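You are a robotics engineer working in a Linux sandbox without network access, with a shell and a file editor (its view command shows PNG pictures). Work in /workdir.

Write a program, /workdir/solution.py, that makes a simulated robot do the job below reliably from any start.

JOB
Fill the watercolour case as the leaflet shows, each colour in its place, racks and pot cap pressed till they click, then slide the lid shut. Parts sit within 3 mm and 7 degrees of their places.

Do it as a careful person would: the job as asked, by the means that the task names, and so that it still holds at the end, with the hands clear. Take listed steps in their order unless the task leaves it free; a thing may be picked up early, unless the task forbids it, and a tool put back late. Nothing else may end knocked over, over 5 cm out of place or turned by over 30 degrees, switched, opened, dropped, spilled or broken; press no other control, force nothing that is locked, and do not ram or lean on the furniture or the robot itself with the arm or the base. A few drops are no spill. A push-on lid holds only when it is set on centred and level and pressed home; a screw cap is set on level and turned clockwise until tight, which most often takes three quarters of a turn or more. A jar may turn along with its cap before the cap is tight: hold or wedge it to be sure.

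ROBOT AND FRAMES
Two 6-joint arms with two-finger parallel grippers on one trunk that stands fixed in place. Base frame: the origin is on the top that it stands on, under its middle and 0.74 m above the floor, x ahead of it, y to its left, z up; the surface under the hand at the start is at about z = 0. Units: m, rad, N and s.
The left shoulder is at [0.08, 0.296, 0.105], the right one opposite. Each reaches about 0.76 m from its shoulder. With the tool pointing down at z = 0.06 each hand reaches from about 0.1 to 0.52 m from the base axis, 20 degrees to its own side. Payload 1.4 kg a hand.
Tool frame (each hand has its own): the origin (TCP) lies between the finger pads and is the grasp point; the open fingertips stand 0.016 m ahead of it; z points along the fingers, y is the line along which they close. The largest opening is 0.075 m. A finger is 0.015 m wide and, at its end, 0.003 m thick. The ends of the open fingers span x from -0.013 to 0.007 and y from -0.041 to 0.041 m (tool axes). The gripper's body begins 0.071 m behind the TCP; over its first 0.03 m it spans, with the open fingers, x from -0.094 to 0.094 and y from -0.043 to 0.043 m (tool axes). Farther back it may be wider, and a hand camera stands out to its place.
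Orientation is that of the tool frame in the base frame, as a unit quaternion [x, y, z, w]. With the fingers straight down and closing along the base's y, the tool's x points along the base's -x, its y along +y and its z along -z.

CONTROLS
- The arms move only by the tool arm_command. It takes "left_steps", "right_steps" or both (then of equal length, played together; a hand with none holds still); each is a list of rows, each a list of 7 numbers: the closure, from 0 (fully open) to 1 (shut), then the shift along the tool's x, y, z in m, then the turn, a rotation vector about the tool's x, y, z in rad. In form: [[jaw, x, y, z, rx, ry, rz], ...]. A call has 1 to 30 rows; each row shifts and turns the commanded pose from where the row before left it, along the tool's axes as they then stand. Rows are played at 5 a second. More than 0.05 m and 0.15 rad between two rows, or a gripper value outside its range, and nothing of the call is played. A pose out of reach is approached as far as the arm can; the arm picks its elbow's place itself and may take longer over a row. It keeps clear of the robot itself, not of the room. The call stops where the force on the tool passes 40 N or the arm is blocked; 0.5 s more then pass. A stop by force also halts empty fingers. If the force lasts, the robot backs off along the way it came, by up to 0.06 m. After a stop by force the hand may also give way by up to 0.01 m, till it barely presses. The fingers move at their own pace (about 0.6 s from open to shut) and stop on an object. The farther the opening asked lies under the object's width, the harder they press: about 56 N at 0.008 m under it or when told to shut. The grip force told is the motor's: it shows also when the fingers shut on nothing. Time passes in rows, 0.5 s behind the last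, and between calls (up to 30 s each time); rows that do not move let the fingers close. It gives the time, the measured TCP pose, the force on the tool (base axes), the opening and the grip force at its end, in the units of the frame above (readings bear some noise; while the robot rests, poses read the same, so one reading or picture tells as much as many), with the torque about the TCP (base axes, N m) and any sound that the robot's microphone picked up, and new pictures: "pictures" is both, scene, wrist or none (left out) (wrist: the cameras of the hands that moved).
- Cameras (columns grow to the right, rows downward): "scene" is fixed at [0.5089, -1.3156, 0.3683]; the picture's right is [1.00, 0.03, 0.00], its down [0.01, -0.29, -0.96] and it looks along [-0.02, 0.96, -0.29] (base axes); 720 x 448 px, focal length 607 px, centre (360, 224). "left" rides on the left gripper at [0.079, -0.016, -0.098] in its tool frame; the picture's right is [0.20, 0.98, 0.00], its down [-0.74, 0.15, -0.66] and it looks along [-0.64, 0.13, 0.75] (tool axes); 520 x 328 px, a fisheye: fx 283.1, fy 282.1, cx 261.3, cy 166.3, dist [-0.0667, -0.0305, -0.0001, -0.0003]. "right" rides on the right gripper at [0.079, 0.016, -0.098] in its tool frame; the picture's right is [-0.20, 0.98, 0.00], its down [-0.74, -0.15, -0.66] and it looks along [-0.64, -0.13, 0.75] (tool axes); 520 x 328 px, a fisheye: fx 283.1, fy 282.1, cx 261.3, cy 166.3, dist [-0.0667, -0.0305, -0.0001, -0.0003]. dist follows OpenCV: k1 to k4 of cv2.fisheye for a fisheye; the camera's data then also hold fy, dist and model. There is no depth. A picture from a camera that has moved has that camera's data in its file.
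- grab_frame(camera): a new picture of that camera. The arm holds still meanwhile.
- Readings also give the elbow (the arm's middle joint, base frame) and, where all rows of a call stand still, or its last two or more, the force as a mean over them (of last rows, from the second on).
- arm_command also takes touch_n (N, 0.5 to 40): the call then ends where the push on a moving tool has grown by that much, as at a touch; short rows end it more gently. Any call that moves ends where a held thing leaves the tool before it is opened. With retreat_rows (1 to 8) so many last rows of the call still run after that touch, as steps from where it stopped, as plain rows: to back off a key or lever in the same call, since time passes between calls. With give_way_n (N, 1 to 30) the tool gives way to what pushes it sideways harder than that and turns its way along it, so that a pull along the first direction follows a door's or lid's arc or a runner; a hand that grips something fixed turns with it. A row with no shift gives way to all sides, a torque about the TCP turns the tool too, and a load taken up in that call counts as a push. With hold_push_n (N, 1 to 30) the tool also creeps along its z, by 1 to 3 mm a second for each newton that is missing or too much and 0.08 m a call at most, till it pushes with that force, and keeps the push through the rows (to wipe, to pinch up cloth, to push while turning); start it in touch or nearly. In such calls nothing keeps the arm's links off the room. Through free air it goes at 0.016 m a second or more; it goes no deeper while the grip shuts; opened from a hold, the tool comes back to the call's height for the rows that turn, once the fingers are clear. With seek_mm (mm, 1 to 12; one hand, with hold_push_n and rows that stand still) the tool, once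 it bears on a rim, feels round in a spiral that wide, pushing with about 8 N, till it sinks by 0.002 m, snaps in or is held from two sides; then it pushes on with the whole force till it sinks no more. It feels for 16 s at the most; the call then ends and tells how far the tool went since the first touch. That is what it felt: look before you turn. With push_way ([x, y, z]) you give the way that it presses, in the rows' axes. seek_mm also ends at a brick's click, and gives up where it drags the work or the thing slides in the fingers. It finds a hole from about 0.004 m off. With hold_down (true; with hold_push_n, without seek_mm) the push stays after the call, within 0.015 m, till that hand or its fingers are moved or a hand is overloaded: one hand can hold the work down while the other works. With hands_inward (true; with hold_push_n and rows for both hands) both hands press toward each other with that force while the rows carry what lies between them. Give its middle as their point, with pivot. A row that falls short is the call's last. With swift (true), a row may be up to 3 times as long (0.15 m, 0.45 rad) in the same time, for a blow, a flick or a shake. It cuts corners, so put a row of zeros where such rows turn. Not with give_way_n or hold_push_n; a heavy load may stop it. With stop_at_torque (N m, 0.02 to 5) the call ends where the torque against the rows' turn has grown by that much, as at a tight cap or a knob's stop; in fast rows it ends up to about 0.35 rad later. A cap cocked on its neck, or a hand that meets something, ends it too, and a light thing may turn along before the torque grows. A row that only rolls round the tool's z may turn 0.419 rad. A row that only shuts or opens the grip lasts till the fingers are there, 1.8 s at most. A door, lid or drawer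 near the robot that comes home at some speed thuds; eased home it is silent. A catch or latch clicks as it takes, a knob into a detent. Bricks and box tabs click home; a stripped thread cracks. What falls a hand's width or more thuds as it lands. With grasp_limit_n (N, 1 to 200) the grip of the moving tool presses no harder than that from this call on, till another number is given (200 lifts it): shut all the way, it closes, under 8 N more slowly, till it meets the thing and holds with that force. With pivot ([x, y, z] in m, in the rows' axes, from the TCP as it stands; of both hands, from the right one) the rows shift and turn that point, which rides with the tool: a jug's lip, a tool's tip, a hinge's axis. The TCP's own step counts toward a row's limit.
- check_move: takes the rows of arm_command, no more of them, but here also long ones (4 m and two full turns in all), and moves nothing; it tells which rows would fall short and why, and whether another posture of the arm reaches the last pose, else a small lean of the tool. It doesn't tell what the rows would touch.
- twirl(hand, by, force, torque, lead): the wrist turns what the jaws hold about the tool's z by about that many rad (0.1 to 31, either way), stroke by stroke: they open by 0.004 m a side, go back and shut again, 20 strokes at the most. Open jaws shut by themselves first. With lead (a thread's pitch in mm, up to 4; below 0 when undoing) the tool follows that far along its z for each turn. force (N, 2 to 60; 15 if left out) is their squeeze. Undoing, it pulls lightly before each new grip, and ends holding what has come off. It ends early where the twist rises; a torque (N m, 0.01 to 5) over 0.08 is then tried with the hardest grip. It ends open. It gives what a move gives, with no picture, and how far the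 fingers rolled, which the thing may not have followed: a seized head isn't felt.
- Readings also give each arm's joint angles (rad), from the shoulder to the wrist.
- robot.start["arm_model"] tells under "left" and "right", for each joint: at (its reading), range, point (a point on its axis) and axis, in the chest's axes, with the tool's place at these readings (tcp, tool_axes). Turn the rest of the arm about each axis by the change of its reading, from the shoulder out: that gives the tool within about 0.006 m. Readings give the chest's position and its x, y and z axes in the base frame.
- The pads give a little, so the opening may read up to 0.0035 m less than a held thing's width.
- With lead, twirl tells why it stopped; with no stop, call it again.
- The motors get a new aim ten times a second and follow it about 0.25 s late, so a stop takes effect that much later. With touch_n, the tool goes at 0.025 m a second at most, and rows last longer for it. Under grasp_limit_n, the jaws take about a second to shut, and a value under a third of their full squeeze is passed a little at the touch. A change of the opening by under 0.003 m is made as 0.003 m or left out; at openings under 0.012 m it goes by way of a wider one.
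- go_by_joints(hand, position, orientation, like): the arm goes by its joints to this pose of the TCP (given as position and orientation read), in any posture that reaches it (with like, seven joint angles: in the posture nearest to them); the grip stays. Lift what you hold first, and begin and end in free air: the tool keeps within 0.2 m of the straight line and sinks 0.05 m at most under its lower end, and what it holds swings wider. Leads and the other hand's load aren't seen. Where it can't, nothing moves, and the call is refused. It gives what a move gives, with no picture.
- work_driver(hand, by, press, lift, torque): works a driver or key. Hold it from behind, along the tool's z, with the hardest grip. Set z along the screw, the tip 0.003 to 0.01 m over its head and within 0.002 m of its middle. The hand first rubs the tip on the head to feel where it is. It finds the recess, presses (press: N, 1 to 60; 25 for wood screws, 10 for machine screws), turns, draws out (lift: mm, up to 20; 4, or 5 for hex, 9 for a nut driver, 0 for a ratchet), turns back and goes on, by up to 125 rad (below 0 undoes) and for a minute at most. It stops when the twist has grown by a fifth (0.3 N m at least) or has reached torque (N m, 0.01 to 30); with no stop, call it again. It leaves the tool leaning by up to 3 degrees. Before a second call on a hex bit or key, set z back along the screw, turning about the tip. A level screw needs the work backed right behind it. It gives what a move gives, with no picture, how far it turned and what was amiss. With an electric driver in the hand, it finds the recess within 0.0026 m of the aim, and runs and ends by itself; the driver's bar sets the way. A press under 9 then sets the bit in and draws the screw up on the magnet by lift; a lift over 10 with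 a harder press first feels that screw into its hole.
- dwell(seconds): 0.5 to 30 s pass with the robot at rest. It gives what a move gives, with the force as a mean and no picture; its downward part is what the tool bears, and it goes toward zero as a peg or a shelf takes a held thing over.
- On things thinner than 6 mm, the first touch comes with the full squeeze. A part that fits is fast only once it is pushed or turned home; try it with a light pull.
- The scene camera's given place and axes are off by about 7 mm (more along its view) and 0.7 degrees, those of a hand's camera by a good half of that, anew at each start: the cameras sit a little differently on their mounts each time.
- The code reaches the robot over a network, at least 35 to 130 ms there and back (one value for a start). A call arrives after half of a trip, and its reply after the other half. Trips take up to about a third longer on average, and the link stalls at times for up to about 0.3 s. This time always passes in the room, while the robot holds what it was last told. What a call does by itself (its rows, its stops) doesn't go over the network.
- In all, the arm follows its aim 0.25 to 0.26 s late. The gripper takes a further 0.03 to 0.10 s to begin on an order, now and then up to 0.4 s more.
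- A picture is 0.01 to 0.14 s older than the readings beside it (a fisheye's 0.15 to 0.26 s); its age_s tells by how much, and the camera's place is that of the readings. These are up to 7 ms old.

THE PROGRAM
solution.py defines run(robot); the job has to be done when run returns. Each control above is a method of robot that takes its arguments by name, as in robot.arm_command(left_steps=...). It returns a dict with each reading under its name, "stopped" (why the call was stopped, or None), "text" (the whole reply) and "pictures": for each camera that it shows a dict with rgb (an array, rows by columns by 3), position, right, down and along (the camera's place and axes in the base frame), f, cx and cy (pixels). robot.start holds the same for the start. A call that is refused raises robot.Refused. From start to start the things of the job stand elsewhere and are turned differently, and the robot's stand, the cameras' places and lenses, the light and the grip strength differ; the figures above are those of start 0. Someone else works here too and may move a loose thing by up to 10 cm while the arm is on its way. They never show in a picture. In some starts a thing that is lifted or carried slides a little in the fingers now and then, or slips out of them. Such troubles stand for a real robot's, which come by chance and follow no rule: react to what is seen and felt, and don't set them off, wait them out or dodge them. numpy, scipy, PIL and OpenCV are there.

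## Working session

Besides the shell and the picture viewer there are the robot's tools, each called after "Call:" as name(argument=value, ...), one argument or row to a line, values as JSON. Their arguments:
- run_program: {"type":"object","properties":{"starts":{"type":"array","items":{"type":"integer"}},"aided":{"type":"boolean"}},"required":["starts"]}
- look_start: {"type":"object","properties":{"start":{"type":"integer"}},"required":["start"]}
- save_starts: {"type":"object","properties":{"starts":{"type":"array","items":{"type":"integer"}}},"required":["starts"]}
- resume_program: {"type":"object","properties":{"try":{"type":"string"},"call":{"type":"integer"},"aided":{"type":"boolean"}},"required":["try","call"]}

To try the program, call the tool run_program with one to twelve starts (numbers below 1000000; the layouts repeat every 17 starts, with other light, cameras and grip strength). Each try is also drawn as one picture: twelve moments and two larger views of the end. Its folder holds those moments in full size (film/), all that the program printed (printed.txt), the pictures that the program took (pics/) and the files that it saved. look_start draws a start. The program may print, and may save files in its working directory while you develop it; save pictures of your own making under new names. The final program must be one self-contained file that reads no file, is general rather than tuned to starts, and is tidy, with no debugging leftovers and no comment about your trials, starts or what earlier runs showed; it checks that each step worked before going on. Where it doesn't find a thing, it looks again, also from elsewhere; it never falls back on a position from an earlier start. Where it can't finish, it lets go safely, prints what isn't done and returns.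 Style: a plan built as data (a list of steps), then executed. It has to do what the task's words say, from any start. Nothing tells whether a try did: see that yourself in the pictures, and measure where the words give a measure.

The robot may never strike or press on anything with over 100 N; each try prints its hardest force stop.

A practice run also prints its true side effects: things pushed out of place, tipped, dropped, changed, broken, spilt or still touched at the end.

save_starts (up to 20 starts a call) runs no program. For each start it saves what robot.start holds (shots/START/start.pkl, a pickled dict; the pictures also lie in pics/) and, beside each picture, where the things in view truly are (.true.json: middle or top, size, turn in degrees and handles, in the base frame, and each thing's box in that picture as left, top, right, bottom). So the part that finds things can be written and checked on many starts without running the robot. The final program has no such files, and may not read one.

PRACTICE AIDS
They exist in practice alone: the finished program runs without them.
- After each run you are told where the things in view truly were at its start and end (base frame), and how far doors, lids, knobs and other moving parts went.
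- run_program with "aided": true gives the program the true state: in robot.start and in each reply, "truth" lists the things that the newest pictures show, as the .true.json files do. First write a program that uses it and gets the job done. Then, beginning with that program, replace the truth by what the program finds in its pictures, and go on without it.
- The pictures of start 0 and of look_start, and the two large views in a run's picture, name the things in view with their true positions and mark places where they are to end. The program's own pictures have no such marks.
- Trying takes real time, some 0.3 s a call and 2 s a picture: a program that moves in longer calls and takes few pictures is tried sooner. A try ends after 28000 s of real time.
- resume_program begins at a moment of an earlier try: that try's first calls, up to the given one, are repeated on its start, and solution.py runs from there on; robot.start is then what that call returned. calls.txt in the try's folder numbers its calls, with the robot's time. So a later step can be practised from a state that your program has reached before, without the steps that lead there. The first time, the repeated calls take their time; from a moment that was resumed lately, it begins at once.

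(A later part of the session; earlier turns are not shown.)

```bash
cd /workdir && cat src/c_scene.py src/e_calibration.py
```

```text
# ---------------------------------------------------------------- large things by their colour
# The bench frame lies about mid-way along the leaflet's foot, with x pointing to the wall behind it.

BOARD_PLACES = [shift(-0.185, 0.3), shift(-0.185, -0.3)]


def grey_gain(rgb, usable):
    """Gains that make the commonest greyish colour of a picture, the table's, neutral."""
    pixels = cv2.blur(rgb.astype(np.float32), (3, 3))[usable] + 4
    pixels = pixels[(pixels.min(1) > 45) & (pixels.max(1) < 235)]
    chroma = np.log(pixels[:, ::2] / pixels[:, 1:2])
    middle = np.array([-0.05, -0.03])
    for width in (0.2, 0.12, 0.06, 0.06):
        middle = np.average(chroma, 0, np.exp(-0.5 * (norm(chroma - middle) / width) ** 2) + 1e-9)
    return np.exp([-middle[0], 0, -middle[1]])


def worth(view, points):
    """From 0 to 1, how good a look a view has at points."""
    rays = view.eye - points
    return view.sees(view.project(points)) * ramp(norm(rays), 0.6, 0.25) * ramp(unit(rays)[..., 2], 0.4, 0.95) ** 2


def best_place(score_of, T, xs, ys, degrees):
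    """Of the shifts and turns of T, the pose that scores best, and its score."""
    poses = T @ flat(*combinations(xs, ys, np.multiply(degrees, DEG)))
    scores = np.concatenate([score_of(poses[first:first + 4000]) for first in range(0, len(poses), 4000)])
    return poses[scores.argmax()], scores.max()


def around(reach, step):
    return np.linspace(-reach, reach, 2 * int(np.ceil(reach / step - 1e-6)) + 1)


def sweep(view, wire_of, T, reach, turn, size):
    """Of the level shifts up to reach and the turns up to turn degrees of a thing this size, the one on most edges."""
    wire = wire_of(apply(inv(T), view.eye), T[2, :3])
    wire = wire[::1 + len(wire) // 200]
    ahead, behind_it = (view.project(apply(T, wire[:, :3] + way * wire[:, 3:6])) for way in (1e-4, -1e-4))
    across = 2 * unit(ahead - behind_it)[:, ::-1] * (1, -1)
    sign, base = (wire[:, 6] == BRIGHT) * 1.0 - (wire[:, 6] == DARK), pose(T[:3, 3])

    def contrast(poses):
        pixels = view.project(apply(poses @ inv(base) @ T, wire[:, :3]))
        rise = sample(view.tone, pixels + across) - sample(view.tone, pixels - across)
        rise = np.where(sign, sign * rise.mean(-1), norm(rise) / np.sqrt(3)).clip(0)
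        return np.where(view.sees(pixels), rise / (rise + 0.6), 0.2).sum(-1)

    best, _ = best_place(contrast, base, around(reach, 0.0012), around(reach, 0.0012), around(turn, 0.0015 / size / DEG))
    return best @ inv(base) @ T


def quad_marks(corners):
    """Points inside and just outside a flat four-cornered thing, with weights that tell them apart."""
    a, b, _, d = corners
    marks = np.linspace(0.08, 0.92, 6)
    spots = [(u, v, 1 / 36) for u in marks for v in marks]
    spots += [(*p, -1 / 24) for m in marks for e in (-0.1, 1.1) for p in ((m, e), (e, m))]
    return MM * np.array([a + u * (b - a) + v * (d - a) for u, v, _ in spots]), np.array(spots)[:, 2]


def find_bench(view):
    """The bench's pose from the scene camera, by the white leaflet and the two blue boards before it."""
    grey = view.tone.mean(2)
    paper = cv2.morphologyEx(grey, cv2.MORPH_CLOSE, np.ones((15, 15), np.uint8))
    paper = ramp(paper, *np.percentile(grey, (70, 98))) * ramp(cv2.blur(paper - grey, (21, 21)), -0.6, 0.6)
    blue = ramp(-warmth(view.tone), 0.12, 0.3)
    paper, blue = (cv2.GaussianBlur(np.float32(image) - 0.3, (0, 0), 2.5) for image in (paper, blue))
    patterns = [(paper, np.eye(4), *quad_marks(leaflet_corners()))]
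    patterns += [(blue, place, *quad_marks(rectangle(*BOARD_SIZE, BOARD_HEIGHT))) for place in BOARD_PLACES]

    def match(poses):
        total = 0
        for image, place, points, weights in patterns:
            pixels = view.project(apply(poses @ place, points))
            total = total + (sample(image, pixels) * view.sees(pixels)) @ weights
        return total

    T, _ = best_place(match, shift(0.5), around(0.39, 0.03), around(0.69, 0.03), around(90, 5))
    T, score = best_place(match, T, around(0.03, 0.005), around(0.03, 0.005), around(4, 1))
    return T if score > 0.7 else None


def find_leaflet(views, T):
    """The leaflet's pose, from its white border in close pictures; None if that doesn't show."""
    corners = leaflet_corners()
    wire = loop(corners, BRIGHT, 14)
    inward = 0.004 * np.cross(unit(np.cross(corners[1] - corners[0], corners[3] - corners[0])), wire[:, 3:6])

    def contrast(poses):
        total = 0
        for view in views:
            inner, outer = (view.project(apply(poses, wire[:, :3] + way)) for way in (inward, -inward))
            white, beside = sample(view.tone, inner), sample(view.tone, outer)
            rise = ramp(white.min(-1) - beside.max(-1), 0.3, 1.5) * ramp(np.abs(warmth(beside)), 0.3, 0.2)
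            total = total + (rise * view.sees(inner) * view.sees(outer)).sum(-1)
        return total

    T, _ = best_place(contrast, T, around(0.06, 0.004), 0, around(7, 1))
    T, _ = best_place(contrast, T, 0, around(0.18, 0.003), 0)
    T, score = best_place(contrast, T, around(0.004, 0.002), around(0.004, 0.002), around(1, 0.5))
    return T if score > 40 else None


MAP_CORNER = np.array([-0.7, -0.7])


def colour_map(views, mask_of, bench, height, step):
    """A plan of the bench at a height: how much each spot shows a colour, from 0 to 1."""
    x, y = np.meshgrid(np.arange(MAP_CORNER[0], 0.1, step), np.arange(MAP_CORNER[1], 0.7, step))
    points = apply(bench, np.dstack([x, y, 0 * x + height]))
    weights = [worth(view, points) ** 2 for view in views]
    marked = sum(weight * mask_of(sample(view.tone, view.project(points))) for view, weight in zip(views, weights))
    return np.float32(marked / (sum(weights) + 3e-4))


def find_box(views, bench, kind, T, reach, turn):
    """About where the case or a board stands, by its colour, up to reach and turn degrees from T; None if nowhere."""
    step = 0.005
    marked = colour_map(views, lambda tone: ramp(kind.warmth * warmth(tone), 0.12, 0.32), bench, kind.half[2], step)
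    points, weights = quad_marks(rectangle(*kind.half[:2] / MM, 0))

    def match(poses):
        return sample(marked, (apply(inv(bench) @ poses, points)[..., :2] - MAP_CORNER) / step) @ weights

    T, _ = best_place(match, T, around(reach, 0.015), around(reach, 0.015), around(turn, 7.5))
    T, score = best_place(match, T, around(0.015, 0.003), around(0.015, 0.003), around(6, 1.5))
    note("find_box", kind.name, "%.2f" % score)
    return T if score > 0.25 else None


def red_streaks(views, bench):
    """The level poses of long, thin, red patches."""
    def red(tone):
        return ramp(np.log(tone[..., 0] / tone[..., 1:].max(-1)), 0.12, 0.25) * ramp(tone[..., 1] / tone[..., 2], 1.12, 1.06)

    step = 0.002
    marked = cv2.morphologyEx(np.uint8(colour_map(views, red, bench, 0.016, step) > 0.4), cv2.MORPH_CLOSE, np.ones((3, 3)))
    for patch in cv2.findContours(marked, cv2.RETR_EXTERNAL, cv2.CHAIN_APPROX_SIMPLE)[0]:
        middle, sides, degrees = cv2.minAreaRect(patch)
        if step * max(sides) > 0.08 > 2 * step * min(sides):
            yield bench @ flat(*MAP_CORNER + step * np.array(middle), (degrees + 90 * (sides[0] < sides[1])) * DEG)


# ---------------------------------------------------------------- calibration

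JOINT_NOISE = 0.001 * np.array([2, 2, 2, 3, 3, 3])
FIT_NOISE = np.diag([0.0003] * 3 + [0.0015] * 3) ** 2


def both_parts(turn):
    """A turn applied to the shift and to the rotation of a nudge."""
    return np.kron(np.eye(2), turn[:3, :3])


class Calibration:
    """Least squares for the arms' errors and the places of landmarks, which stand level, from fits in many pictures."""

    def __init__(self, arms):
        self.arms, self.landmarks, self.guesses, self.sightings = arms, [], [], {}
        self.doubt = np.tile(ERROR_DOUBT, len(arms))
        self.covariance = np.diag(self.doubt ** 2)

    def add(self, landmark, doubt):
        self.landmarks.append(landmark)
        self.guesses.append(landmark.T)
        self.doubt = np.r_[self.doubt, doubt]
        self.covariance = block_diag(self.covariance, np.diag(np.square(doubt)))
        return landmark

    def model(self, view, landmark):
        """Where a landmark (None: the tool) should be, how the unknowns nudge it in the picture, and the noise."""
        T = view.tool if landmark is None else landmark.T
        J, noise = np.zeros((6, len(self.doubt))), FIT_NOISE
        own = J[:, len(ERROR_DOUBT) * self.arms.index(view.arm):]
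        camera = pose(view.eye, view.tool[:3, :3])
        own[:, MOUNT] = -np.c_[np.vstack([camera[:3, :3], np.zeros((3, 3))]), twists([camera] * 3, range(3), T[:3, 3])]
        if landmark is not None:
            joints = jacobian(view.arm.root, view.motor, T[:3, 3])
            own[:, OFFSETS], own[:, SAG] = -joints, -joints[:, 1:4] * levers(view.motor)
            first = len(ERROR_DOUBT) * len(self.arms) + 3 * self.landmarks.index(landmark)
            J[:, first:first + 3] = np.eye(6)[:, [0, 1, 5]]
            noise = noise + (joints * JOINT_NOISE ** 2) @ joints.T
        return T, J, noise

    def sight(self, view, landmark, coarse=False):
        """Fit a landmark (None: the fingers) in a picture, as far from its place as the doubt allows."""
        T, J, noise = self.model(view, landmark)
        spread = J @ self.covariance @ J.T + noise
        pixels = view.focal[0] * np.sqrt(np.trace(spread[:3, :3])) / norm(T[:3, 3] - view.eye)
        reaches = [r for r in (40, 24, 14, 8) if r < 3 * pixels] + [5, 3, 2]
        if landmark is None:
            found = fit(view, lambda eye, up: finger_wire(view.gap, eye), T, 4 * spread, reaches, blocked=view.off_lens)
        elif coarse:
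            found = fit(view, landmark.kind.outline, T, 4 * spread, reaches[:-1])
        else:
            found = fit(view, landmark.kind.wire, T, 4 * spread, reaches)
        self.sightings.pop((view, landmark), None)
        if found.count >= 25 and found.score > 0.4:
            turn = both_parts(view.T)
            self.sightings[view, landmark] = inv(view.T) @ found.T, turn.T @ found.info @ turn * (0.01 if coarse else 0.1)
        return found

    def solve(self, rounds=4):
        for _ in range(rounds):
            moved = [between(guess, landmark.T)[[0, 1, 5]] for guess, landmark in zip(self.guesses, self.landmarks)]
            H = np.diag(self.doubt ** -2)
            g = -H @ np.concatenate([arm.errors for arm in self.arms] + moved)
            self.misfits = {}
            for (view, landmark), (seen, info) in self.sightings.items():
                view.arm.locate(view)
                T, J, noise = self.model(view, landmark)
                turn = both_parts(view.T)
                info = turn @ info @ turn.T
                weight, miss = np.linalg.solve(np.eye(6) + info @ noise, info), between(T, view.T @ seen)
                doubt = J @ self.covariance @ J.T
                misfit = self.misfits[view, landmark] = miss @ np.linalg.solve(np.eye(6) + weight @ doubt, weight) @ miss
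                weight /= 1 + (misfit / 20) ** 2
                H, g = H + J.T @ weight @ J, g + J.T @ weight @ miss
            self.covariance = np.linalg.inv(H)
            steps = np.split(self.covariance @ g, np.cumsum([len(ERROR_DOUBT)] * len(self.arms) + [3] * len(self.landmarks)))
            for arm, step in zip(self.arms, steps):
                arm.errors = arm.errors + step
            for landmark, step in zip(self.landmarks, steps[len(self.arms):]):
                landmark.T = nudge(landmark.T, np.r_[step[:2], 0, 0, 0, step[2]])
```

```bash
cd /workdir && cat src/d_arm.py src/f_parts.py
```

```text
# ---------------------------------------------------------------- one arm

FULL_GAP = 0.075
PAD = np.array([0.00075, 0, 0.0125])    # the point of the pads that takes a part, in the tool frame
PLAY = 0.001 * np.array([3.5, 1, 0.5, 2.5, 3.5, 2])      # a link trails its motor by this much
STIFFNESS = np.array([80, 80, 80, 10, 10, 10])           # of the motors, in N m per rad
OFFSETS, SAG, MOUNT = slice(0, 6), slice(6, 9), slice(9, 15)
ERROR_DOUBT = np.array([0.03] + [0.05] * 5 + [0.03] * 3 + [0.004] * 3 + [0.012] * 3)


def levers(q):
    """How far out the hand hangs from the shoulder, the elbow and the wrist, in the joints' places."""
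    slope = q[..., 1] + q[..., 2] - np.pi / 2
    wrist = -0.13 * np.sin(slope + q[..., 3] - np.pi / 2)
    elbow = wrist + FOREARM[0] * np.cos(slope) + FOREARM[1] * np.sin(slope)
    return np.stack([elbow + UPPER_ARM * np.sin(q[..., 1]), elbow, wrist], -1)


class Arm:
    """An arm with what is known of its errors. Joint angles are the links' true ones unless named motor or aim."""

    def __init__(self, robot, name):
        self.robot, self.name, self.side = robot, name, 1 if name == "left" else -1
        points = robot.start["arm_model"][name]["point"]
        self.root = np.round(robot.start["chest position"], 2) * (1, 1, 0) + (*points[0][:2], robot.start["chest position"][2])
        self.errors = np.zeros(len(ERROR_DOUBT))
        self.motor, self.way, self.clicks = None, np.zeros(6), 0
        self.read(robot.start)
        self.nominal_mount = inv(forward(self.root, self.motor)) @ View(robot.start["pictures"][name]).T
        self.aim, self.synced = self.motor.copy(), False
        self.rub, self.stops = np.ones(6), np.full(6, 2)    # each joint's friction over the usual, and from how many stops
        self.opening, self.stopped = self.gap, None
        self.held = self.hold = None    # the part in the fingers, and its pose in the tool frame
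        self.grasp = None               # how it was taken
        self.gain = np.ones(3)          # the camera's white balance
        self.probe = View(robot.start["pictures"][name])    # to try out what a picture would show
        self.probe.T = self.mount
        self.probe.blocked |= self.probe.cover([np.vstack(finger_hulls(gap)[:4]) for gap in (0, FULL_GAP)] + finger_hulls(0)[4:], 4)
        self.probe.blocked[:12] = self.probe.blocked[-12:] = True

    def read(self, reply):
        j, s = reply[self.name + "_joint angles"], self.side
        motor = np.array([-s * j[0], j[1], j[3], j[4], s * (j[5] - np.pi / 2), s * j[6]])
        position = forward(self.root, motor)[:3, 3]
        J = jacobian(self.root, motor, position)[:3]
        motor += J.T @ np.linalg.solve(J @ J.T + 0.02 * np.eye(3), reply[self.name + "_position"] - position)
        if self.motor is not None:
            self.way = np.clip(self.way + (motor - self.motor) / np.maximum(PLAY, 0.002), -1, 1)
        self.motor, self.reply = motor, reply
        self.clicks += "snap" in (reply.get("heard") or "")
        self.gap = reply[self.name + "_finger_gap"]
        self.force = np.array(reply[self.name + "_contact_force"])

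    def bend(self, q):
        """True minus motor angles, without the play."""
        bend = np.zeros(np.shape(q)) + self.errors[OFFSETS]
        bend[..., 1:4] += self.errors[SAG] * levers(q)
        return bend

    def joints(self, motor, way):
        return motor + self.bend(motor) - PLAY * way

    @property
    def q(self):
        return self.joints(self.motor, self.way)

    @property
    def tool(self):
        return forward(self.root, self.q)

    @property
    def mount(self):
        return nudge(self.nominal_mount, self.errors[MOUNT])

    @property
    def load(self):
        """Balls round what is held, in the tool frame."""
        return None if self.held is None else placed(self.hold, self.held.kind.balls)

    def friction(self, q):
        """How far a moving motor trails its aim."""
        shoulder, _, wrist = np.abs(levers(q))
        return 0.001 * self.rub * (7, np.clip(66 * shoulder - 2, 8, 30), 18, 13 + 35 * wrist, 13, 14)

    def strain(self, q, point, force):
        """How far the motors must be aimed past their angles for a point of the tool to exert a force."""
        return jacobian(self.root, q, apply(forward(self.root, q), point))[:3].T @ force / STIFFNESS

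    def droop(self, q):
        """How far the weight of the arm and of what it holds takes the motors past their aim."""
        load = 0 if self.held is None else self.strain(q, self.hold[:3, 3], self.held.kind.weight * UP)
        return np.r_[0, levers(q) * (0.014, 0.005, 0.02), 0, 0] - load

    def lag(self):
        """How far the motors trail their aim, in units of their friction."""
        return (self.aim + self.droop(self.q) - self.motor) / self.friction(self.q)

    def slack(self, q):
        """How far the motors stay from their limits at these angles; -1 where there are none."""
        motor = q - self.bend(q)
        return np.nan_to_num(np.minimum(motor - JOINT_LOW, JOINT_HIGH - motor).min(-1), nan=-1)

    def self_gap(self, q, gap):
        """How clear of the robot itself the hand is for the controller, which goes by the motors' angles."""
        upper, _, tool = arm_balls(self.root, q - self.bend(q))
        hand = placed(tool, hand_balls(self.side, gap))
        foot = (box_distance(hand[..., :3] - self.root * (1, 1, 0), -FOOT, FOOT) - hand[..., 3]).min(-1)
        return np.min([foot, ball_gap(hand, upper[..., 2:, :]), ball_gap(hand, MAST_BALLS[:10])], 0)

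    def balls(self):
        upper, fore, tool = arm_balls(self.root, self.q)
        return np.vstack([upper, fore, placed(tool, hand_balls(self.side, self.gap))])

    def outline(self, q):
        """Fewer and larger balls round the arm at some angles."""
        upper, fore, tool = arm_balls(self.root, q)
        return np.vstack([upper, fore, placed(tool, HAND_OUTLINE)])

    def sync(self):
        """Tell the controller the motors' aim anew, since steps add up with small errors; after a stop, where they stand."""
        aim = np.clip(self.aim if self.synced else self.motor, JOINT_LOW + 0.01, JOINT_HIGH - 0.01)
        T = forward(self.root, aim)
        with suppress(self.robot.Refused):
            self.read(self.robot.go_by_joints(hand=self.name, position=T[:3, 3].tolist(), like=list(self.reply[self.name + "_joint angles"]),
                                              orientation=Rotation.from_matrix(T[:3, :3]).as_quat().tolist()))
            self.aim, self.synced = aim, True

    def play(self, aims, pace=0.04, still=0, **options):
        """Lead the motors' aim through a list of angles, by at most pace metres a row."""
        path = [self.aim]
        for aim in np.clip(np.reshape(aims, (-1, 6)), JOINT_LOW, JOINT_HIGH):
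            poses = forward(self.root, np.linspace(path[-1], aim, 9))
            steps = between(poses[:-1], poses[1:])
            count = 8 * max(norm(steps[:, :3]).max() / pace, norm(steps[:, 3:]).max() / min(0.135, 5 * pace))
            path += list(np.linspace(path[-1], aim, int(count) + 2)[1:])
        poses = forward(self.root, np.array(path + path[-1:] * still))
        steps = inv(poses[:-1]) @ poses[1:]
        rows = np.c_[np.full(len(steps), np.clip(1 - self.opening / FULL_GAP, 0, 1)), steps[:, :3, 3], rotvec(steps)]
        for first in range(0, len(rows), 30):
            reply = self.robot.arm_command(**{self.name + "_steps": rows[first:first + 30].tolist()}, **options)
            self.read(reply)
            self.aim, self.stopped = path[min(first + 30, len(path) - 1)], reply["stopped"]
            remarks = [remark for remark in ("out of reach", "leant on") if remark in reply["text"]]
            if self.stopped or remarks or np.abs(self.aim - self.motor).max() > 0.35:
                self.aim, self.synced = self.motor.copy(), False
                raise Trouble(f"the {self.name} arm was held up: {self.stopped or ', '.join(remarks)}")

    def follow(self, path, pace=0.04, still=1, forces=(0 * UP,), point=PAD, **options):
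        """Lead the links through a list of angles, aiming ahead by the friction, the play and a force to bear on with."""
        aims, last, play, run = [], self.q, self.way, np.zeros(6)
        lead = np.clip(self.lag(), -0.7, 0.7)
        for q, force in zip(path, np.linspace(forces[0], forces[-1], len(path) + 1)[1:]):
            step = np.where(np.abs(q - last) > 0.002, q - last, 0)
            last, run = last + step, np.where(run * step < 0, 0, run) + step
            lead, play = (np.where(step, np.sign(step), old) for old in (lead, play))
            aims.append(q - self.bend(q - self.bend(q)) + PLAY * play + self.friction(q) * lead - self.droop(q)
                        + self.strain(q, point, force))
        self.play(aims, pace, still, **options)
        if still and not np.any(forces) and self.tool[2, 3] > 0.07:
            self.stops = self.stops + (np.abs(run) > 0.035)
            self.rub = self.rub * (1 + (np.abs(run) > 0.035) * np.clip(lead * self.lag() - 1, -0.7, 0.7) / self.stops)

    def glide(self, *targets, pace=0.012, **options):
        """Lead the tool along straight lines through poses."""
        poses = [self.tool]
        for T in targets:
            start, step = poses[-1], between(poses[-1], T)
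            shares = np.linspace(0, 1, 2 + int(max(norm(step[:3]), 0.15 * norm(step[3:])) / max(0.9 * pace, 0.005)))
            poses += [nudge(start, share * step) for share in shares[1:]]
        path = inverse(self.root, np.array(poses[1:]))
        if np.isnan(path).any():
            raise Trouble(f"the {self.name} arm can't reach")
        self.follow(path, pace, **options)

    def push(self, force, point=PAD, **options):
        """Aim the motors so that a point of the tool bears on what it touches with a force."""
        strain = self.strain(self.q, point, force)
        self.play([self.motor - self.droop(self.q) + strain + np.clip(strain, -self.friction(self.q), self.friction(self.q))], **options)

    def grip(self, opening, **options):
        self.opening = opening
        self.play([], still=2, **options)

    def look(self, bodies):
        """A picture, in which the balls bodies stand in the way."""
        view = View(self.robot.grab_frame(camera=self.name)["pictures"][self.name])
        view.arm, view.motor, view.way, view.gap, view.bodies = self, self.motor, self.way, self.gap, bodies
        self.locate(view)
        self.mask(view)
        return view

    def locate(self, view):
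        view.tool = forward(self.root, self.joints(view.motor, view.way))
        view.T = view.tool @ self.mount

    def mask(self, view):
        view.balance(self.gain)
        fingers = view.cover([apply(view.tool, hull) for hull in finger_hulls(view.gap)], 3)
        view.blocked = view.off_lens | fingers | view.cover_balls(view.bodies)


# ---------------------------------------------------------------- the parts and how to find them

# Tones on a scale on which the table has TABLE_TONE.
TABLE_TONE, WHITE = 12, {None: (15.5, 15.3, 15.5)}
PAINTS = {"yellow": (17.3, 16, 8.1), "orange": (17.1, 12.1, 7.2), "red": (14.7, 8.2, 8.4), "pink": (17.1, 13, 15),
          "purple": (11.5, 8.9, 13.2), "blue": (8, 9.8, 15.4), "teal": (7.8, 13.8, 14.5), "green": (8.6, 13.1, 8.3),
          "brown": (11.4, 9.4, 8.1), "black": (8.6, 8.5, 8.5)}
TOP_TONES = {"rack": (13.9, 13.8, 14.1), "well": (13.2, 13.1, 13.2), "pot": (11.9, 12, 12.3),
             "cap": (7.5, 9.6, 13.8), "brush": (13, 8.3, 8.5)}


def unlike(tone, colour):
    """The squared distance of a tone from a colour, in units of what shade and glare do to it."""
    seen, wanted = np.log(tone), np.log(colour)
    light = seen.mean(-1) - wanted.mean()
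    hue = wanted - wanted.mean()
    off = seen - wanted - light[..., None]
    paler = off @ unit(hue)
    return (light / 0.13) ** 2 + (paler / (0.03 + 0.22 * norm(hue))) ** 2 + (norm(off) ** 2 - paler ** 2) / 0.035 ** 2


def upright(x, y, z):
    return (-x, -y, 0), (x, y, z)


class Kind:
    """A sort of part: its wire, its boxes in mm, the turns that leave it the same and the ways it can lie."""

    def __init__(self, name, count, wire, boxes, symmetry, turns=(), patch=None, propped=0, weight=0.0, outline=None, warmth=0):
        self.name, self.count, self.wire, self.boxes, self.symmetry = name, count, wire, boxes, symmetry
        self.patch = patch          # where its paint shows, in mm: half length, half width, height
        self.propped = propped      # how high over the board it is laid out
        self.weight = weight        # in N, where it matters
        self.outline, self.warmth = outline, warmth     # a large thing's wire against the table, and the sign of its colour
        self.round = len(symmetry) > 2 and symmetry[1, 2, 2] == 1
        low, high = MM * np.array(boxes[0])
        self.middle, self.half = (low + high) / 2, (high - low) / 2
        self.corners = MM * np.vstack([box_corners(*box) for box in boxes])
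        self.surface = np.c_[(*combinations(*(np.linspace(a, b, np.clip(int((b - a) / 0.001), 2, 45)) for a, b in zip(low, high))),)]
        self.surface = self.surface[box_distance(self.surface, low, high) > -1e-6]
        if self.round:
            self.surface = self.surface[norm(self.surface[:, :2]) <= high[0]]
        self.rim = np.vstack([ring(high[0] / MM, z, ANY) if self.round else loop(rectangle(*high[:2] / MM, z), ANY, 5)
                              for z in (low[2] / MM, high[2] / MM)])[:, :3]
        self.rests = [shift(z=-apply(turn @ pose(-self.middle), self.corners)[:, 2].min()) @ turn @ pose(-self.middle)
                      for turn in (np.eye(4), *turns)]
        radius = self.half.min()
        centres = combinations(*(np.linspace(a + radius, b - radius, 1 + int(np.ceil((b - a - 2 * radius) / 0.03 - 1e-6)))
                                 for a, b in zip(low, high)))
        self.balls = np.c_[(*centres, np.full(len(centres[0]), radius))]

    def upper_wire(self, eye, up=UP):
        """The wire without the low edges of a tall part, which a seat may hide."""
        wire = self.wire(eye, up)
        return wire[wire[:, 2] > self.middle[2] + 0.002] if self.half[2] > 0.006 and up[2] > 0.7 else wire


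HALF_TURN, ALL_ROUND = np.array([0, np.pi]), np.arange(24) * 15 * DEG
ON_SIDE, ON_END, OVER = rot_y(np.pi / 2), rot_x(np.pi / 2), rot_y(np.pi)
PAN_KIND = Kind("pan", 10, pan_wire, [upright(10, 15, 14)], rot_z(HALF_TURN), (ON_SIDE, ON_END, OVER), (6, 10, 13))
RACK_KIND = Kind("rack", 2, rack_wire, [upright(*RACK)], rot_z(HALF_TURN))
WELL_KIND = Kind("well", 2, well_wire, [upright(16, 16, 17)], rot_z(ALL_ROUND), (ON_SIDE,))
POT_KIND = Kind("pot", 1, pot_wire, [upright(19, 19, 24)], rot_z(ALL_ROUND), (ON_SIDE,))
CAP_KIND = Kind("cap", 1, cap_wire, [upright(CAP[0], *CAP)], rot_z(ALL_ROUND), (), (11, 11, 10))
BRUSH_KIND = Kind("brush", 1, brush_wire, [((-80, -4.5, -4.5), (80, 4.5, 4.5))], rot_x(ALL_ROUND), (), (35, 1, 3), 7.5)
LID_KIND = Kind("lid", 1, lid_wire, [upright(*LID), upright(*HANDLE)], rot_z(HALF_TURN), propped=7, weight=1.8)
CASE_KIND = Kind("case", 1, case_wire, [upright(CASE_LENGTH, CASE_WIDTH, CASE_HEIGHT)], rot_z([0]), outline=case_outline, warmth=1)
BOARD_KIND = Kind("board", 2, board_wire, [upright(*BOARD_SIZE, BOARD_HEIGHT)], rot_z([0]), weight=6, outline=board_outline, warmth=-1)
KINDS = (LID_KIND, RACK_KIND, BRUSH_KIND, CAP_KIND, WELL_KIND, POT_KIND, PAN_KIND)


@dataclass(eq=False)
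class Part:
    kind: Kind
    T: np.ndarray
    score: float = 0.0
    tone: np.ndarray = None
    colour: str = None          # of a pan's paint, once that has been seen
    seat: np.ndarray = None     # its pose in the case, once it is there
    drags: int = 0              # how often it has been dragged

    @property
    def middle(self):
        return apply(self.T, self.kind.middle)

    def overlaps(self, other):
        return any(box_distance(apply(inv(a.T), b.middle) - a.kind.middle, -a.kind.half, a.kind.half) < 0.9 * b.kind.half[:2].min()
                   for a, b in ((self, other), (other, self)))


def paint_at(view, kind, T):
    """The tone of a part's paint if it lies at T, or None where that doesn't show."""
    if kind.patch is None:
        return None
    if kind is not BRUSH_KIND and apply(inv(T), view.eye)[2] < MM * kind.patch[2] + 0.2 * norm(view.eye - T[:3, 3]):
        return None
    x, y = combinations(np.linspace(-1, 1, 5), np.linspace(-1, 1, 5))
    pixels = view.project(apply(T, MM * np.c_[x, y, 1 + 0 * x] * kind.patch))
    shown = view.sees(pixels)
    return np.median(sample(view.tone, pixels[shown]), 0) if shown.sum() > 5 else None


class Mosaic:
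    """Several views merged into a plan of the edges that lie at a height over the ground."""
    STEP, WAYS = 0.0015, 12

    def __init__(self, views, ground, low, high, height):
        x, y = np.meshgrid(*(np.arange(a, b, self.STEP) for a, b in zip(low, high)))
        self.points = np.dstack([x, y, ground(np.dstack([x, y, 0 * x]), 0.01) + height])
        edges, self.seen = np.zeros(x.shape + (2,), np.float32), np.zeros(x.shape, np.float32)
        for view in views:
            rows, columns = np.nonzero(worth(view, self.points[::8, ::8]) > 0.01)
            if len(rows) == 0:
                continue
            window = tuple(slice(max(0, 8 * i.min() - 8), 8 * i.max() + 8) for i in (rows, columns))
            weight = cv2.erode(np.float32(worth(view, self.points[window])), np.ones((3, 3)))
            plan = sample(view.tone, view.project(self.points[window]))
            gx, gy = (cv2.Sobel(plan, cv2.CV_32F, *order, scale=1 / 8) for order in ((1, 0), (0, 1)))
            tensor = np.dstack([(gx * gx - gy * gy).mean(2), 2 * (gx * gy).mean(2), (gx * gx + gy * gy).mean(2)])
            tensor = cv2.GaussianBlur(tensor, (0, 0), 0.9)
            edges[window] += tensor[..., :2] * (weight / (tensor[..., 2] + 0.16 ** 2))[..., None]
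            self.seen[window] += weight
        edges /= self.seen[..., None] + 0.01
        angles = 2 * np.pi * np.arange(self.WAYS) / self.WAYS
        self.maps = [np.pad(edges @ np.float32([-np.cos(a), -np.sin(a)]), 100) for a in angles]

    def peaks(self, wire, period):
        """The level poses that best fit a wire seen from above, the best first."""
        wire = wire[np.linspace(0, len(wire) - 1, min(len(wire), 56)).astype(int)]
        height, width = self.seen.shape
        best, turn = np.full((height, width), -1, np.float32), np.zeros((height, width))
        for yaw in np.arange(0, period + 1e-6, np.clip(0.003 / norm(wire[:, :2]).max(), 0.035, 0.17)):
            spots = np.round(apply(rot_z(yaw), wire[:, :3]) / self.STEP).astype(int) + 100
            ways = np.round((np.arctan2(wire[:, 4], wire[:, 3]) + yaw) * self.WAYS / np.pi).astype(int) % self.WAYS
            total = np.zeros((height, width), np.float32)
            for (u, v, _), way in zip(spots, ways):
                total += self.maps[way][v:v + height, u:u + width]
            turn[total > best] = yaw
            np.maximum(best, total, out=best)
        best /= len(wire)
        rows, columns = np.nonzero((best == cv2.dilate(best, np.ones((9, 9)))) & (best > 0.17))
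        found = sorted(zip(best[rows, columns], rows, columns), reverse=True)[:80]
        return [pose(self.points[r, c]) @ rot_z(turn[r, c]) for _, r, c in found]
```

```bash
cd /workdir && cat src/g_room.py src/h_survey.py src/i_find.py
```

```text
# ---------------------------------------------------------------- the room and ways through it

WALL = 0.17
SLATS = [((13, y - 4, 0), (113, y + 4, 14)) for y in (75, -75)]
BRUSH_RESTS = [((-57, y - 3, 0), (-39, y + 3, 13.5)) for y in (55, -48)]
PRONGS = [((x - 2, y - 3, 0), (x + 2, y + 3, 20)) for x in (-55, -41) for y in (55, -48)]
FORKS = [((x - 3, -7.5, 0), (x + 3, 7.5, 34)) for x in (-110, 26.5)]
UPRIGHT, FOLDED = np.array([0, -0.15, 1.7, 1.3, 0, 0]), np.array([0, -0.75, 2.15, 1.2, 0, 0])
HEADROOM = 0.02


def posture(reach, height, tilt):
    """The angles that hold the tool so far out and up, tilted outward by so many degrees."""
    return inverse(0.105 * UP, shift(reach, 0, height) @ rot_y(-tilt * DEG) @ DOWN)


def lifted(arm, q, height):
    """Angles near q that hold the tool about that much higher."""
    J = jacobian(arm.root, q, forward(arm.root, q)[:3, 3]) * np.array([1, 1, 1, 0.15, 0.15, 0.15])[:, None]
    return q + J.T @ np.linalg.solve(J @ J.T + 0.0005 * np.eye(6), np.r_[height * UP, 0, 0, 0])


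class Room:
    """What is known to stand where, and how clear of it an arm stays."""

    def __init__(self, arms, bench):
        self.arms, self.bench = arms, bench
        self.leaflet, self.leaflet_doubt = bench, (0.035, 0.15)
        balls = placed(inv(bench), np.vstack([arm.balls() for arm in arms]))
        self.wall = max(WALL, (balls[:, 0] + balls[:, 3]).max() + HEADROOM)     # the arms don't begin in it
        self.boards, self.case, self.parts = [], None, []
        self.mishaps = []       # the tool's poses at troubles, to be shunned
        self.random = np.random.default_rng(0)

    def other(self, arm):
        return self.arms[1 - self.arms.index(arm)]

    def look(self, arm):
        return arm.look(np.vstack([MAST_BALLS, arm_balls(arm.root, arm.q)[0], self.other(arm).balls()]))

    def put_case(self, T):
        self.case.T = level(T)
        for part in self.parts:
            if part.seat is not None:
                part.T = self.case.T @ part.seat

    def behind_walls(self, points, eye):
        return behind(apply(inv(self.case.T), points), apply(inv(self.case.T), eye), CASE_WALLS[:4])

    def in_case(self, part):
        return box_distance(apply(inv(self.case.T), part.middle)[:2], -CASE_KIND.half[:2], CASE_KIND.half[:2]) < 0

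    def ground(self, points, soft=0.001, grow=0.0):
        """The height of the table or board under points."""
        half = MM * np.array(BOARD_SIZE) + grow
        beside = [box_distance(apply(inv(board.T), points)[..., :2], -half, half) for board in self.boards]
        return MM * BOARD_HEIGHT * ramp(np.min(beside, 0), soft, -soft)

    def furniture(self):
        """The boards and the case as boxes: a pose, and a low and a high corner in mm."""
        if self.case is None:
            return [(self.bench, (-600, -750, 0), (0, 750, CASE_HEIGHT))]
        return ([(board.T, *board.kind.boxes[0]) for board in self.boards]
                + [(self.boards[1].T, *box) for box in SLATS + BRUSH_RESTS]
                + [(self.case.T, *box) for box in CASE_WALLS + FORKS])

    def boxes(self, skip=()):
        prongs = [(board.T, *box) for board in self.boards[1:] for box in PRONGS]
        return self.furniture() + prongs + [(part.T, *box) for part in self.parts if part not in skip for box in part.kind.boxes]

    def support(self, points, grow):
        """The height of what lies under points, loose parts aside, with each thing grown a little."""
        heights = np.zeros(len(points))
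        for T, low, high in self.furniture() + [(part.T, *part.kind.boxes[0]) for part in self.parts if part.seat is not None]:
            over = box_distance(apply(inv(T), points)[:, :2], MM * np.array(low[:2]), MM * np.array(high[:2])) < grow
            heights[over] = np.maximum(heights[over], T[2, 3] + MM * high[2])
        return heights

    def settled(self, kind, T, grow=0.0):
        """The pose in which a part comes to rest if let down from the level pose T."""
        points = apply(T, kind.surface)
        points = points[points[:, 2] < points[:, 2].min() + 0.0008]
        support = self.support(points, grow)
        middle, slope = apply(T, kind.middle), np.zeros(2)
        for step in (0.07, 0.012, 0.002):
            slopes = slope + step * np.c_[(*combinations(around(6, 1), around(6, 1)),)]
            lifts = (support - points[:, 2] - slopes @ (points - middle)[:, :2].T).max(1)
            best = (lifts + 0.0005 * norm(slopes)).argmin()
            slope = slopes[best]
        return pose(middle + lifts[best] * UP) @ rot((slope[1], -slope[0], 0)) @ pose(-middle) @ T

    def low_gap(self, balls, boxes):
        """The gap between balls and the table with these boxes on it, as far as it is small."""
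        gaps = balls[..., 2] - balls[..., 3]
        low = gaps < MM * CASE_HEIGHT + 2 * HEADROOM
        near, least = balls[low], gaps[low]
        for T, *corners in boxes if len(near) else ():
            corners = MM * np.array(corners)
            centre, size = apply(T, corners.mean(0)), norm(corners[1] - corners[0]) / 2 + 2 * HEADROOM
            close = norm(near[:, :2] - centre[:2]) - near[:, 3] < size
            gap = box_distance(apply(inv(T), near[close, :3]), *corners) - near[close, 3]
            least[close] = np.minimum(least[close], gap)
        gaps[low] = least
        return gaps.min(-1)

    def plan_gap(self, poses, outline, boxes):
        """Seen from above, how far an outline at each pose stays from boxes, the robot, the leaflet and the table's edge."""
        depth, width = np.array(self.leaflet_doubt) / MM
        boxes = boxes + [(pose(arm.root), *upright(*FOOT / MM)) for arm in self.arms] + [(np.eye(4), *upright(70, 70, 0))]
        boxes.append((self.leaflet, (-depth, -LEAFLET_WIDTH - width, 0), (300, LEAFLET_WIDTH + width, 0)))
        gaps, size = np.full(len(poses), 2 * HEADROOM), norm(outline).max() + 2 * HEADROOM
        for T, low, high, sign in [(*box, 1) for box in boxes] + [(self.bench, (-570, -700), (WALL / MM, 700), -1)]:
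            def gap(points):
                return sign * box_distance(points[..., :2], MM * np.array(low[:2]), MM * np.array(high[:2]))
            near = (gaps > -0.03) & (gap(apply(inv(T), poses[:, :3, 3])) < size)
            gaps[near] = np.minimum(gaps[near], gap(apply(inv(T) @ poses[near], outline)).min(-1))
        return gaps

    def high_gap(self, balls):
        """The gap between balls and the leaflet, the wall and the camera mast."""
        x, y, z = np.moveaxis(apply(inv(self.leaflet), balls[..., :3]), -1, 0)
        (back, top), (depth, width) = MM * np.array(LEAFLET_TOP), self.leaflet_doubt
        leaflet = np.max([(z * back - x * top) / np.hypot(back, top) - depth, np.abs(y) - MM * LEAFLET_WIDTH - width, z - top - depth], 0)
        wall = self.wall - apply(inv(self.bench), balls[..., :3])[..., 0]
        return np.minimum((np.minimum(leaflet, wall) - balls[..., 3]).min(-1), ball_gap(balls, MAST_BALLS))

    def clearance(self, arm, q, gap, load=None, boxes=None, planning=False):
        """How clear of everything an arm is at each of the angles q, with load as balls in the tool frame."""
        upper, fore, tool = arm_balls(arm.root, q)
        balls = hand_balls(arm.side, gap) if load is None else np.vstack([load, hand_balls(arm.side, gap)])
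        hand = placed(tool, balls)
        whole = np.concatenate([hand[..., ::2, :], hand[..., -1:, :], fore, upper[..., 3:, :]], -2)
        other = self.other(arm)
        other = other.outline(self.parked(other) if planning else other.q)
        return np.min([self.low_gap(np.concatenate([hand, fore[..., -2:, :]], -2), self.boxes([arm.held]) if boxes is None else boxes),
                       self.high_gap(whole), ball_gap(whole, other) - 0.025,
                       2 * arm.self_gap(q, gap), 0.7 * arm.slack(q)], 0)

    def route(self, arm, goal):
        """Angles that lead to goal with headroom, which is less only near the ends; short steps where it is small."""
        start, random = arm.q, self.random
        gap = max(arm.gap, arm.opening)
        boxes = self.boxes([arm.held]) + [(self.bench, (-600, -750, 0), (0, 750, CASE_HEIGHT - 15))]    # the case may be anywhere

        def paced(vias):
            path = [start, *vias, goal]
            legs = [np.linspace(a, b, 3 + int(40 * np.abs(a - b) @ (0.7, 0.6, 0.5, 0.3, 0.3, 0.15))) for a, b in zip(path, path[1:])]
            q = np.vstack(legs)
            if arm.slack(q).min() < min(0.01, arm.slack(start)):
                return None
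            gaps = self.clearance(arm, q, gap, arm.load, boxes)
            needed = [gaps[end] - 0.002 + 0.03 * np.abs(q - q[end]).max(1) for end in (0, -1)]
            if np.any(gaps < np.minimum(np.min(needed, 0), HEADROOM)):
                return None
            poses = forward(arm.root, q)
            steps = between(poses[:-1], poses[1:])
            lengths = np.max([norm(steps[:, :3]), 0.3 * norm(steps[:, 3:]), 0.3 * np.abs(np.diff(q, axis=0)).max(1)], 0)
            rows = np.r_[0, np.cumsum(lengths / np.clip(0.8 * gaps[1:], 0.01, 0.037))]
            return np.transpose([np.interp(np.linspace(0, rows[-1], int(rows[-1]) + 2)[1:], rows, angles) for angles in q.T])

        def folded(q, like):
            return np.r_[q[0], like[1:5], q[5]]

        tries = [[]]
        for height in (0.02, 0.045, 0.08, 0.13):
            a, b = lifted(arm, start, height), lifted(arm, goal, height)
            tries += [[a], [b], [a, b]]
        for like in (posture(0.3, 0.17, 8), posture(0.17, 0.16, 5), FOLDED):
            for ends in ((start, goal), (lifted(arm, start, 0.06), lifted(arm, goal, 0.06))):
                a, b = (folded(q, like) for q in ends)
                tries += [[ends[0], *vias, ends[1]] for vias in ([a], [b], [a, b])]
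        for count in [1] * 30 + [2] * 90:
            yaws = random.uniform(min(start[0], goal[0]) - 0.6, max(start[0], goal[0]) + 0.6, count)
            tries.append([np.r_[yaw, random.choice([FOLDED, posture(random.uniform(0.16, 0.4), 0.17, 8)])[1:5],
                                random.choice([start[5], goal[5], random.uniform(-2, 2)])] for yaw in yaws])
        for vias in tries:
            if (path := paced(vias)) is not None:
                return path
        raise Trouble(f"the {arm.name} arm has no free way")

    def travel(self, arm, goal, **options):
        arm.sync()
        arm.follow(self.route(arm, goal), **options)

    def parked(self, arm):
        """The angles that turn an arm away from the other one, folded over its base if there is little room."""
        yaws = np.outer(arm.side * np.array([1.5, 1.8, 2.1, 2.4, 1.1, 0.7, 0.3, 0, -0.4, -0.8]), np.eye(6)[0])
        goals = np.vstack([UPRIGHT + yaws[:5], FOLDED + yaws])
        return goals[np.argmax([min(self.high_gap(arm.outline(q)), 4 * HEADROOM) for q in goals])]


# ---------------------------------------------------------------- looking over the bench

VIEWPOINTS = np.array([posture(*place) + (yaw * DEG, 0, 0, 0, 0, roll * DEG)
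                       for place in ((0.16, 0.16, 5), (0.28, 0.17, 8), (0.40, 0.17, 12), (0.48, 0.17, 27), (0.55, 0.15, 38))
                       for yaw in range(-140, 141, 10) for roll in (0, 80, -80)])


def scan(room, arm, points, least, gaps=None):
    """Take pictures until one more would show fewer than least points that need it."""
    choices = VIEWPOINTS + room.random.uniform(-1, 1, VIEWPOINTS.shape) * (0.08, 0, 0, 0, 0.12, 0.15)
    choices = choices[room.clearance(arm, choices, FULL_GAP, arm.load) > HEADROOM]
    shown = []
    for arm.probe.T in forward(arm.root, choices) @ arm.mount:
        rays = arm.probe.eye - points
        shown.append(arm.probe.sees(arm.probe.project(points)) * ramp(norm(rays), 0.46, 0.38) * ramp(unit(rays)[:, 2], 0.55, 0.68))
    need, shown, chosen, views = np.ones(len(points)), np.array(shown), [], []
    while np.minimum(shown, need).sum(1).max() >= least:
        best = np.minimum(shown, need).sum(1).argmax()
        chosen.append(best)
        need, shown[best] = np.maximum(need - 0.75 * shown[best], 0), 0
    while chosen:
        chosen.sort(key=lambda k: np.abs((choices[k] - arm.q) * (2, 1, 1, 1, 1, 0.7)).max())
        arm.opening = gaps[len(views) % len(gaps)] if gaps else arm.opening
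        try:
            way = room.route(arm, choices[chosen.pop(0)])
        except Trouble:
            continue
        arm.follow(way, still=2)
        views.append(room.look(arm))
    return views


def bench_points(room):
    """Points all over the part of the table where things may lie."""
    x, y = combinations(np.arange(-0.54, 0.05, 0.03), np.arange(-0.51, 0.52, 0.03))
    points = apply(room.bench, np.c_[x, y, 0.01 + 0 * x])[(x < 0) | (np.abs(y) > 0.22)]
    reach = np.min([norm(points[:, :2] - arm.root[:2]) for arm in room.arms], 0)
    return points[(reach > 0.06) & (reach < 0.8) & (norm(points[:, :2]) > 0.07)]


def showing(views, point, least=0.0):
    """The views that show a point, the best first."""
    return sorted((view for view in views if worth(view, point) > least), key=lambda view: -worth(view, point))


def calibrate(room, views):
    """Work out the arms' errors and where the boards, the case and the leaflet stand."""
    calibration = Calibration(room.arms)
    room.boards = [calibration.add(Part(BOARD_KIND, room.bench @ place), (0.04, 0.04, 0.1)) for place in BOARD_PLACES]

    def refine(landmarks, *passes):
        for coarse in passes:
            for view in views:
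                view.arm.locate(view)
                for landmark in landmarks:
                    calibration.sight(view, landmark, coarse)
            calibration.solve(5)
        for view in views:
            view.arm.locate(view)
            view.arm.mask(view)

    for arm in room.arms:
        own = [view for view in views if view.arm is arm]
        if own:
            arm.gain = grey_gain(np.vstack([view.rgb for view in own]), np.vstack([~view.blocked for view in own]))
        for view in own[:6]:
            arm.locate(view)
            calibration.sight(view, None)
            calibration.solve(1)
    refine([])
    refine(room.boards, True, True)
    T = find_box(views, room.bench, CASE_KIND, room.bench @ shift(-0.25), 0.25, 90)
    if T is None:
        raise Trouble("the case was not found")
    room.case = calibration.add(Part(CASE_KIND, T), (0.02, 0.02, 0.1))
    refine(room.boards + [room.case], True, True)
    room.case.T = calibration.guesses[-1] = open_end(room.case.T, views)
    refine(room.boards + [room.case], False, False)
    T = find_leaflet(views, room.bench)
    if T is not None:
        room.leaflet, room.leaflet_doubt = T, (0.005, 0.005)
        room.bench, room.wall = T @ shift(y=(inv(T) @ room.bench)[1, 3]), WALL


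def open_end(T, views):
    """Of a pose of the case and the same turned end for end, the one that fits the pictures."""
    def agreement(T):
        fits = [fit(view, case_wire, T, (0.003,) * 3 + (0.01,) * 3) for view in showing(views, T[:3, 3])[:5]]
        return sum(found.score * found.count for found in fits)
    return max(T, T @ rot_z(np.pi), key=agreement)


def relocate(room, thing, views):
    """The pose of the case or of a board that may have been moved."""
    kind = thing.kind
    T = find_box(views, room.bench, kind, thing.T, *(0.2, 90) if kind is CASE_KIND else (0.1, 25))
    if T is None:
        raise Trouble(f"the {kind.name} was not found")
    for wire, doubt, reaches in ((kind.outline, 0.01, (24, 14, 8, 5)), (kind.wire, 0.003, (6, 4, 2.5))):
        for view in showing(views, T[:3, 3])[:4][::-1]:
            found = fit(view, wire, T, (doubt, doubt, 0.002, 0.01, 0.01, 6 * doubt), reaches)
            note("relocate %.2f n %d" % (found.score, found.count), between(T, found.T))
            if found.score > 0.4:
                T = level(found.T)
        if kind is CASE_KIND and wire is kind.outline:
            T = open_end(T, views)
    return T


# ---------------------------------------------------------------- finding the parts

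VIEW_NOISE = np.diag([0.001, 0.001, 0.0004, 0.004, 0.004, 0.01]) ** 2
PLAN_HEIGHTS = MM * np.array([11, 15.5, 22, 30])


def top_tone(view, kind, T):
    """The tone of the middle of a part's upper face, on the scale of the ground round it; None if hidden."""
    top = np.abs(T[2, :3]) > 0.7
    spots = np.c_[(*combinations(*([np.sign(T[2, k])] if top[k] else np.linspace(-0.55, 0.55, 5) for k in range(3))),)]
    middle = kind.middle - (0.02, 0, 0) * np.array(kind is BRUSH_KIND)
    face = view.project(apply(T, middle + spots * kind.half))
    ground = view.project(apply(T, middle) * (1, 1, 0) + ring(38, 0, ANY)[:, :3])
    face, ground = (sample(view.tone, pixels)[view.sees(pixels)] for pixels in (face, ground))
    return TABLE_TONE * np.median(face, 0) / np.median(ground.max(1)) if len(face) > 8 < len(ground) else None


def depth_noise(view, kind, T):
    """One picture tells a small part's distance only roughly."""
    ray = np.r_[unit(apply(T, kind.middle) - view.eye), 0, 0, 0]
    return np.outer(ray, ray) * (0.00003 / kind.half.max()) ** 2


def examine(kind, T, views, spread, wire=None, noise=VIEW_NOISE, **options):
    """A part as fitted near T in several views, scored by how well they bear it out."""
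    doubt, scores, weights, tones = np.diag(np.square(spread)), [], [], []
    for view in views:
        error = noise + depth_noise(view, kind, T) * (wire is not None)
        found = fit(view, wire or kind.wire, T, doubt + error, (9, 6, 4, 2.5), paint_at(view, kind, T), **options)
        share = found.count / len((wire or kind.wire)(apply(inv(T), view.eye), T[2, :3]))
        if share < 0.3:
            continue
        scores.append(found.score)
        weights.append(share ** 2 * (0.05 + worth(view, apply(T, kind.middle))))
        tones.append(top_tone(view, kind, found.T))
        if found.score > 0.3:
            T = nudge(T, doubt @ np.linalg.solve(doubt + error, between(T, found.T)))
            doubt = np.linalg.inv(np.linalg.inv(doubt) + np.linalg.solve(np.eye(6) + found.info @ error, found.info))
    tones = [tone for tone in tones if tone is not None]
    return Part(kind, T, np.dot(scores, weights) / (sum(weights) + 0.02), np.median(tones, 0) if tones else None)


def best_views(views, kind, T, count=3):
    corners = apply(T, np.vstack([kind.corners[:8], kind.middle]))
    worths = [worth(view, corners).mean() * view.sees(view.project(corners)).mean() ** 2 for view in views]
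    return [views[k] for k in np.argsort(worths)[::-1][:count] if worths[k] > 0.15 * max(worths)]


def resting_part(room, kind, T, views):
    """The part that lies at about the level pose T, flat or leaning on an edge."""
    guesses = [room.settled(kind, T, grow) for grow in (0.002, -0.002)]
    views, parts = best_views(views, kind, guesses[0]), []
    for guess in guesses[:1 + (norm(between(*guesses)[3:]) > 0.05)]:
        spread = (0.003, 0.003, 0.0003, 0.008, 0.008, min(0.1, 0.003 / kind.half.max()))
        if kind is LID_KIND or norm(between(T, guess)[3:]) > 0.03:
            spread = np.maximum(spread, (0, 0, 0.0015, 0.04, 0.04, 0))
        parts.append(examine(kind, guess, views, spread))
    return parts[-1] if parts[-1].score > parts[0].score + 0.04 else parts[0]


def merit(part):
    """A part's score, less for a wrong colour; this also names the paint of a pan."""
    if part.kind is LID_KIND:
        return part.score
    if part.tone is None:
        return part.score - 0.15
    tones = {None: TOP_TONES.get(part.kind.name)}
    if part.kind is PAN_KIND:
        tones = PAINTS if part.T[2, 2] > 0.7 else WHITE
    part.colour = min(tones, key=lambda name: unlike(part.tone, tones[name]))
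    return part.score - 0.02 * max(0, unlike(part.tone, tones[part.colour]) - 4)


def candidates(room, views, kind, rest, plan_at):
    """Level poses at which a part may lie one way up, the likeliest first."""
    if kind is BRUSH_KIND:
        return [T @ rot_z(end) @ shift(-MM * (BRUSH_BUTT + BRUSH_NECK) / 2) @ rest
                for T in red_streaks(views, room.bench) for end in HALF_TURN]
    wire = kind.wire(apply(inv(rest), 9 * UP), rest[2, :3])
    wire = np.c_[apply(rest, wire[:, :3]), wire[:, 3:6] @ rest[:3, :3].T]
    plan = plan_at(PLAN_HEIGHTS[np.abs(PLAN_HEIGHTS - np.median(wire[:, 2]) - MM * kind.propped).argmin()])
    standing = abs(rest[2, 2]) > 0.9
    return [level(T) @ rot_z(end) @ rest for T in plan.peaks(wire, 0 if kind.round and standing else np.pi)
            for end in HALF_TURN[:2 - standing]]


def find_parts(room, views, points):
    """Add to the room's parts those missing ones that the views show among the points."""
    hulls = [apply(room.case.T, CASE_KIND.corners), apply(room.leaflet, MM * leaflet_corners())]
    views = [view.without(hulls) for view in views]
    plan_at = cache(lambda height: Mosaic(views, room.ground, points[:, :2].min(0), points[:, :2].max(0), height))

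    def vacant(part):
        return not any(part.overlaps(other) or part.colour and part.colour == other.colour
                       for other in room.parts if other.kind is not LID_KIND)

    for kind in KINDS:
        def missing():
            return kind.count - sum(part.kind is kind for part in room.parts)

        found = []
        for rest in kind.rests if missing() else ():
            places = [T for T in candidates(room, views, kind, rest, plan_at) if vacant(Part(kind, T))]
            found += [resting_part(room, kind, T, views) for T in places[:2 * missing() + 8]]
            for part in sorted(found, key=merit, reverse=True):
                least = 0.62 if part.T[2, 2] < 0.7 else 0.5 if rest is kind.rests[-1] else 0.57
                if missing() and merit(part) > least and vacant(part):
                    room.parts.append(part)
            if not missing():
                break
```

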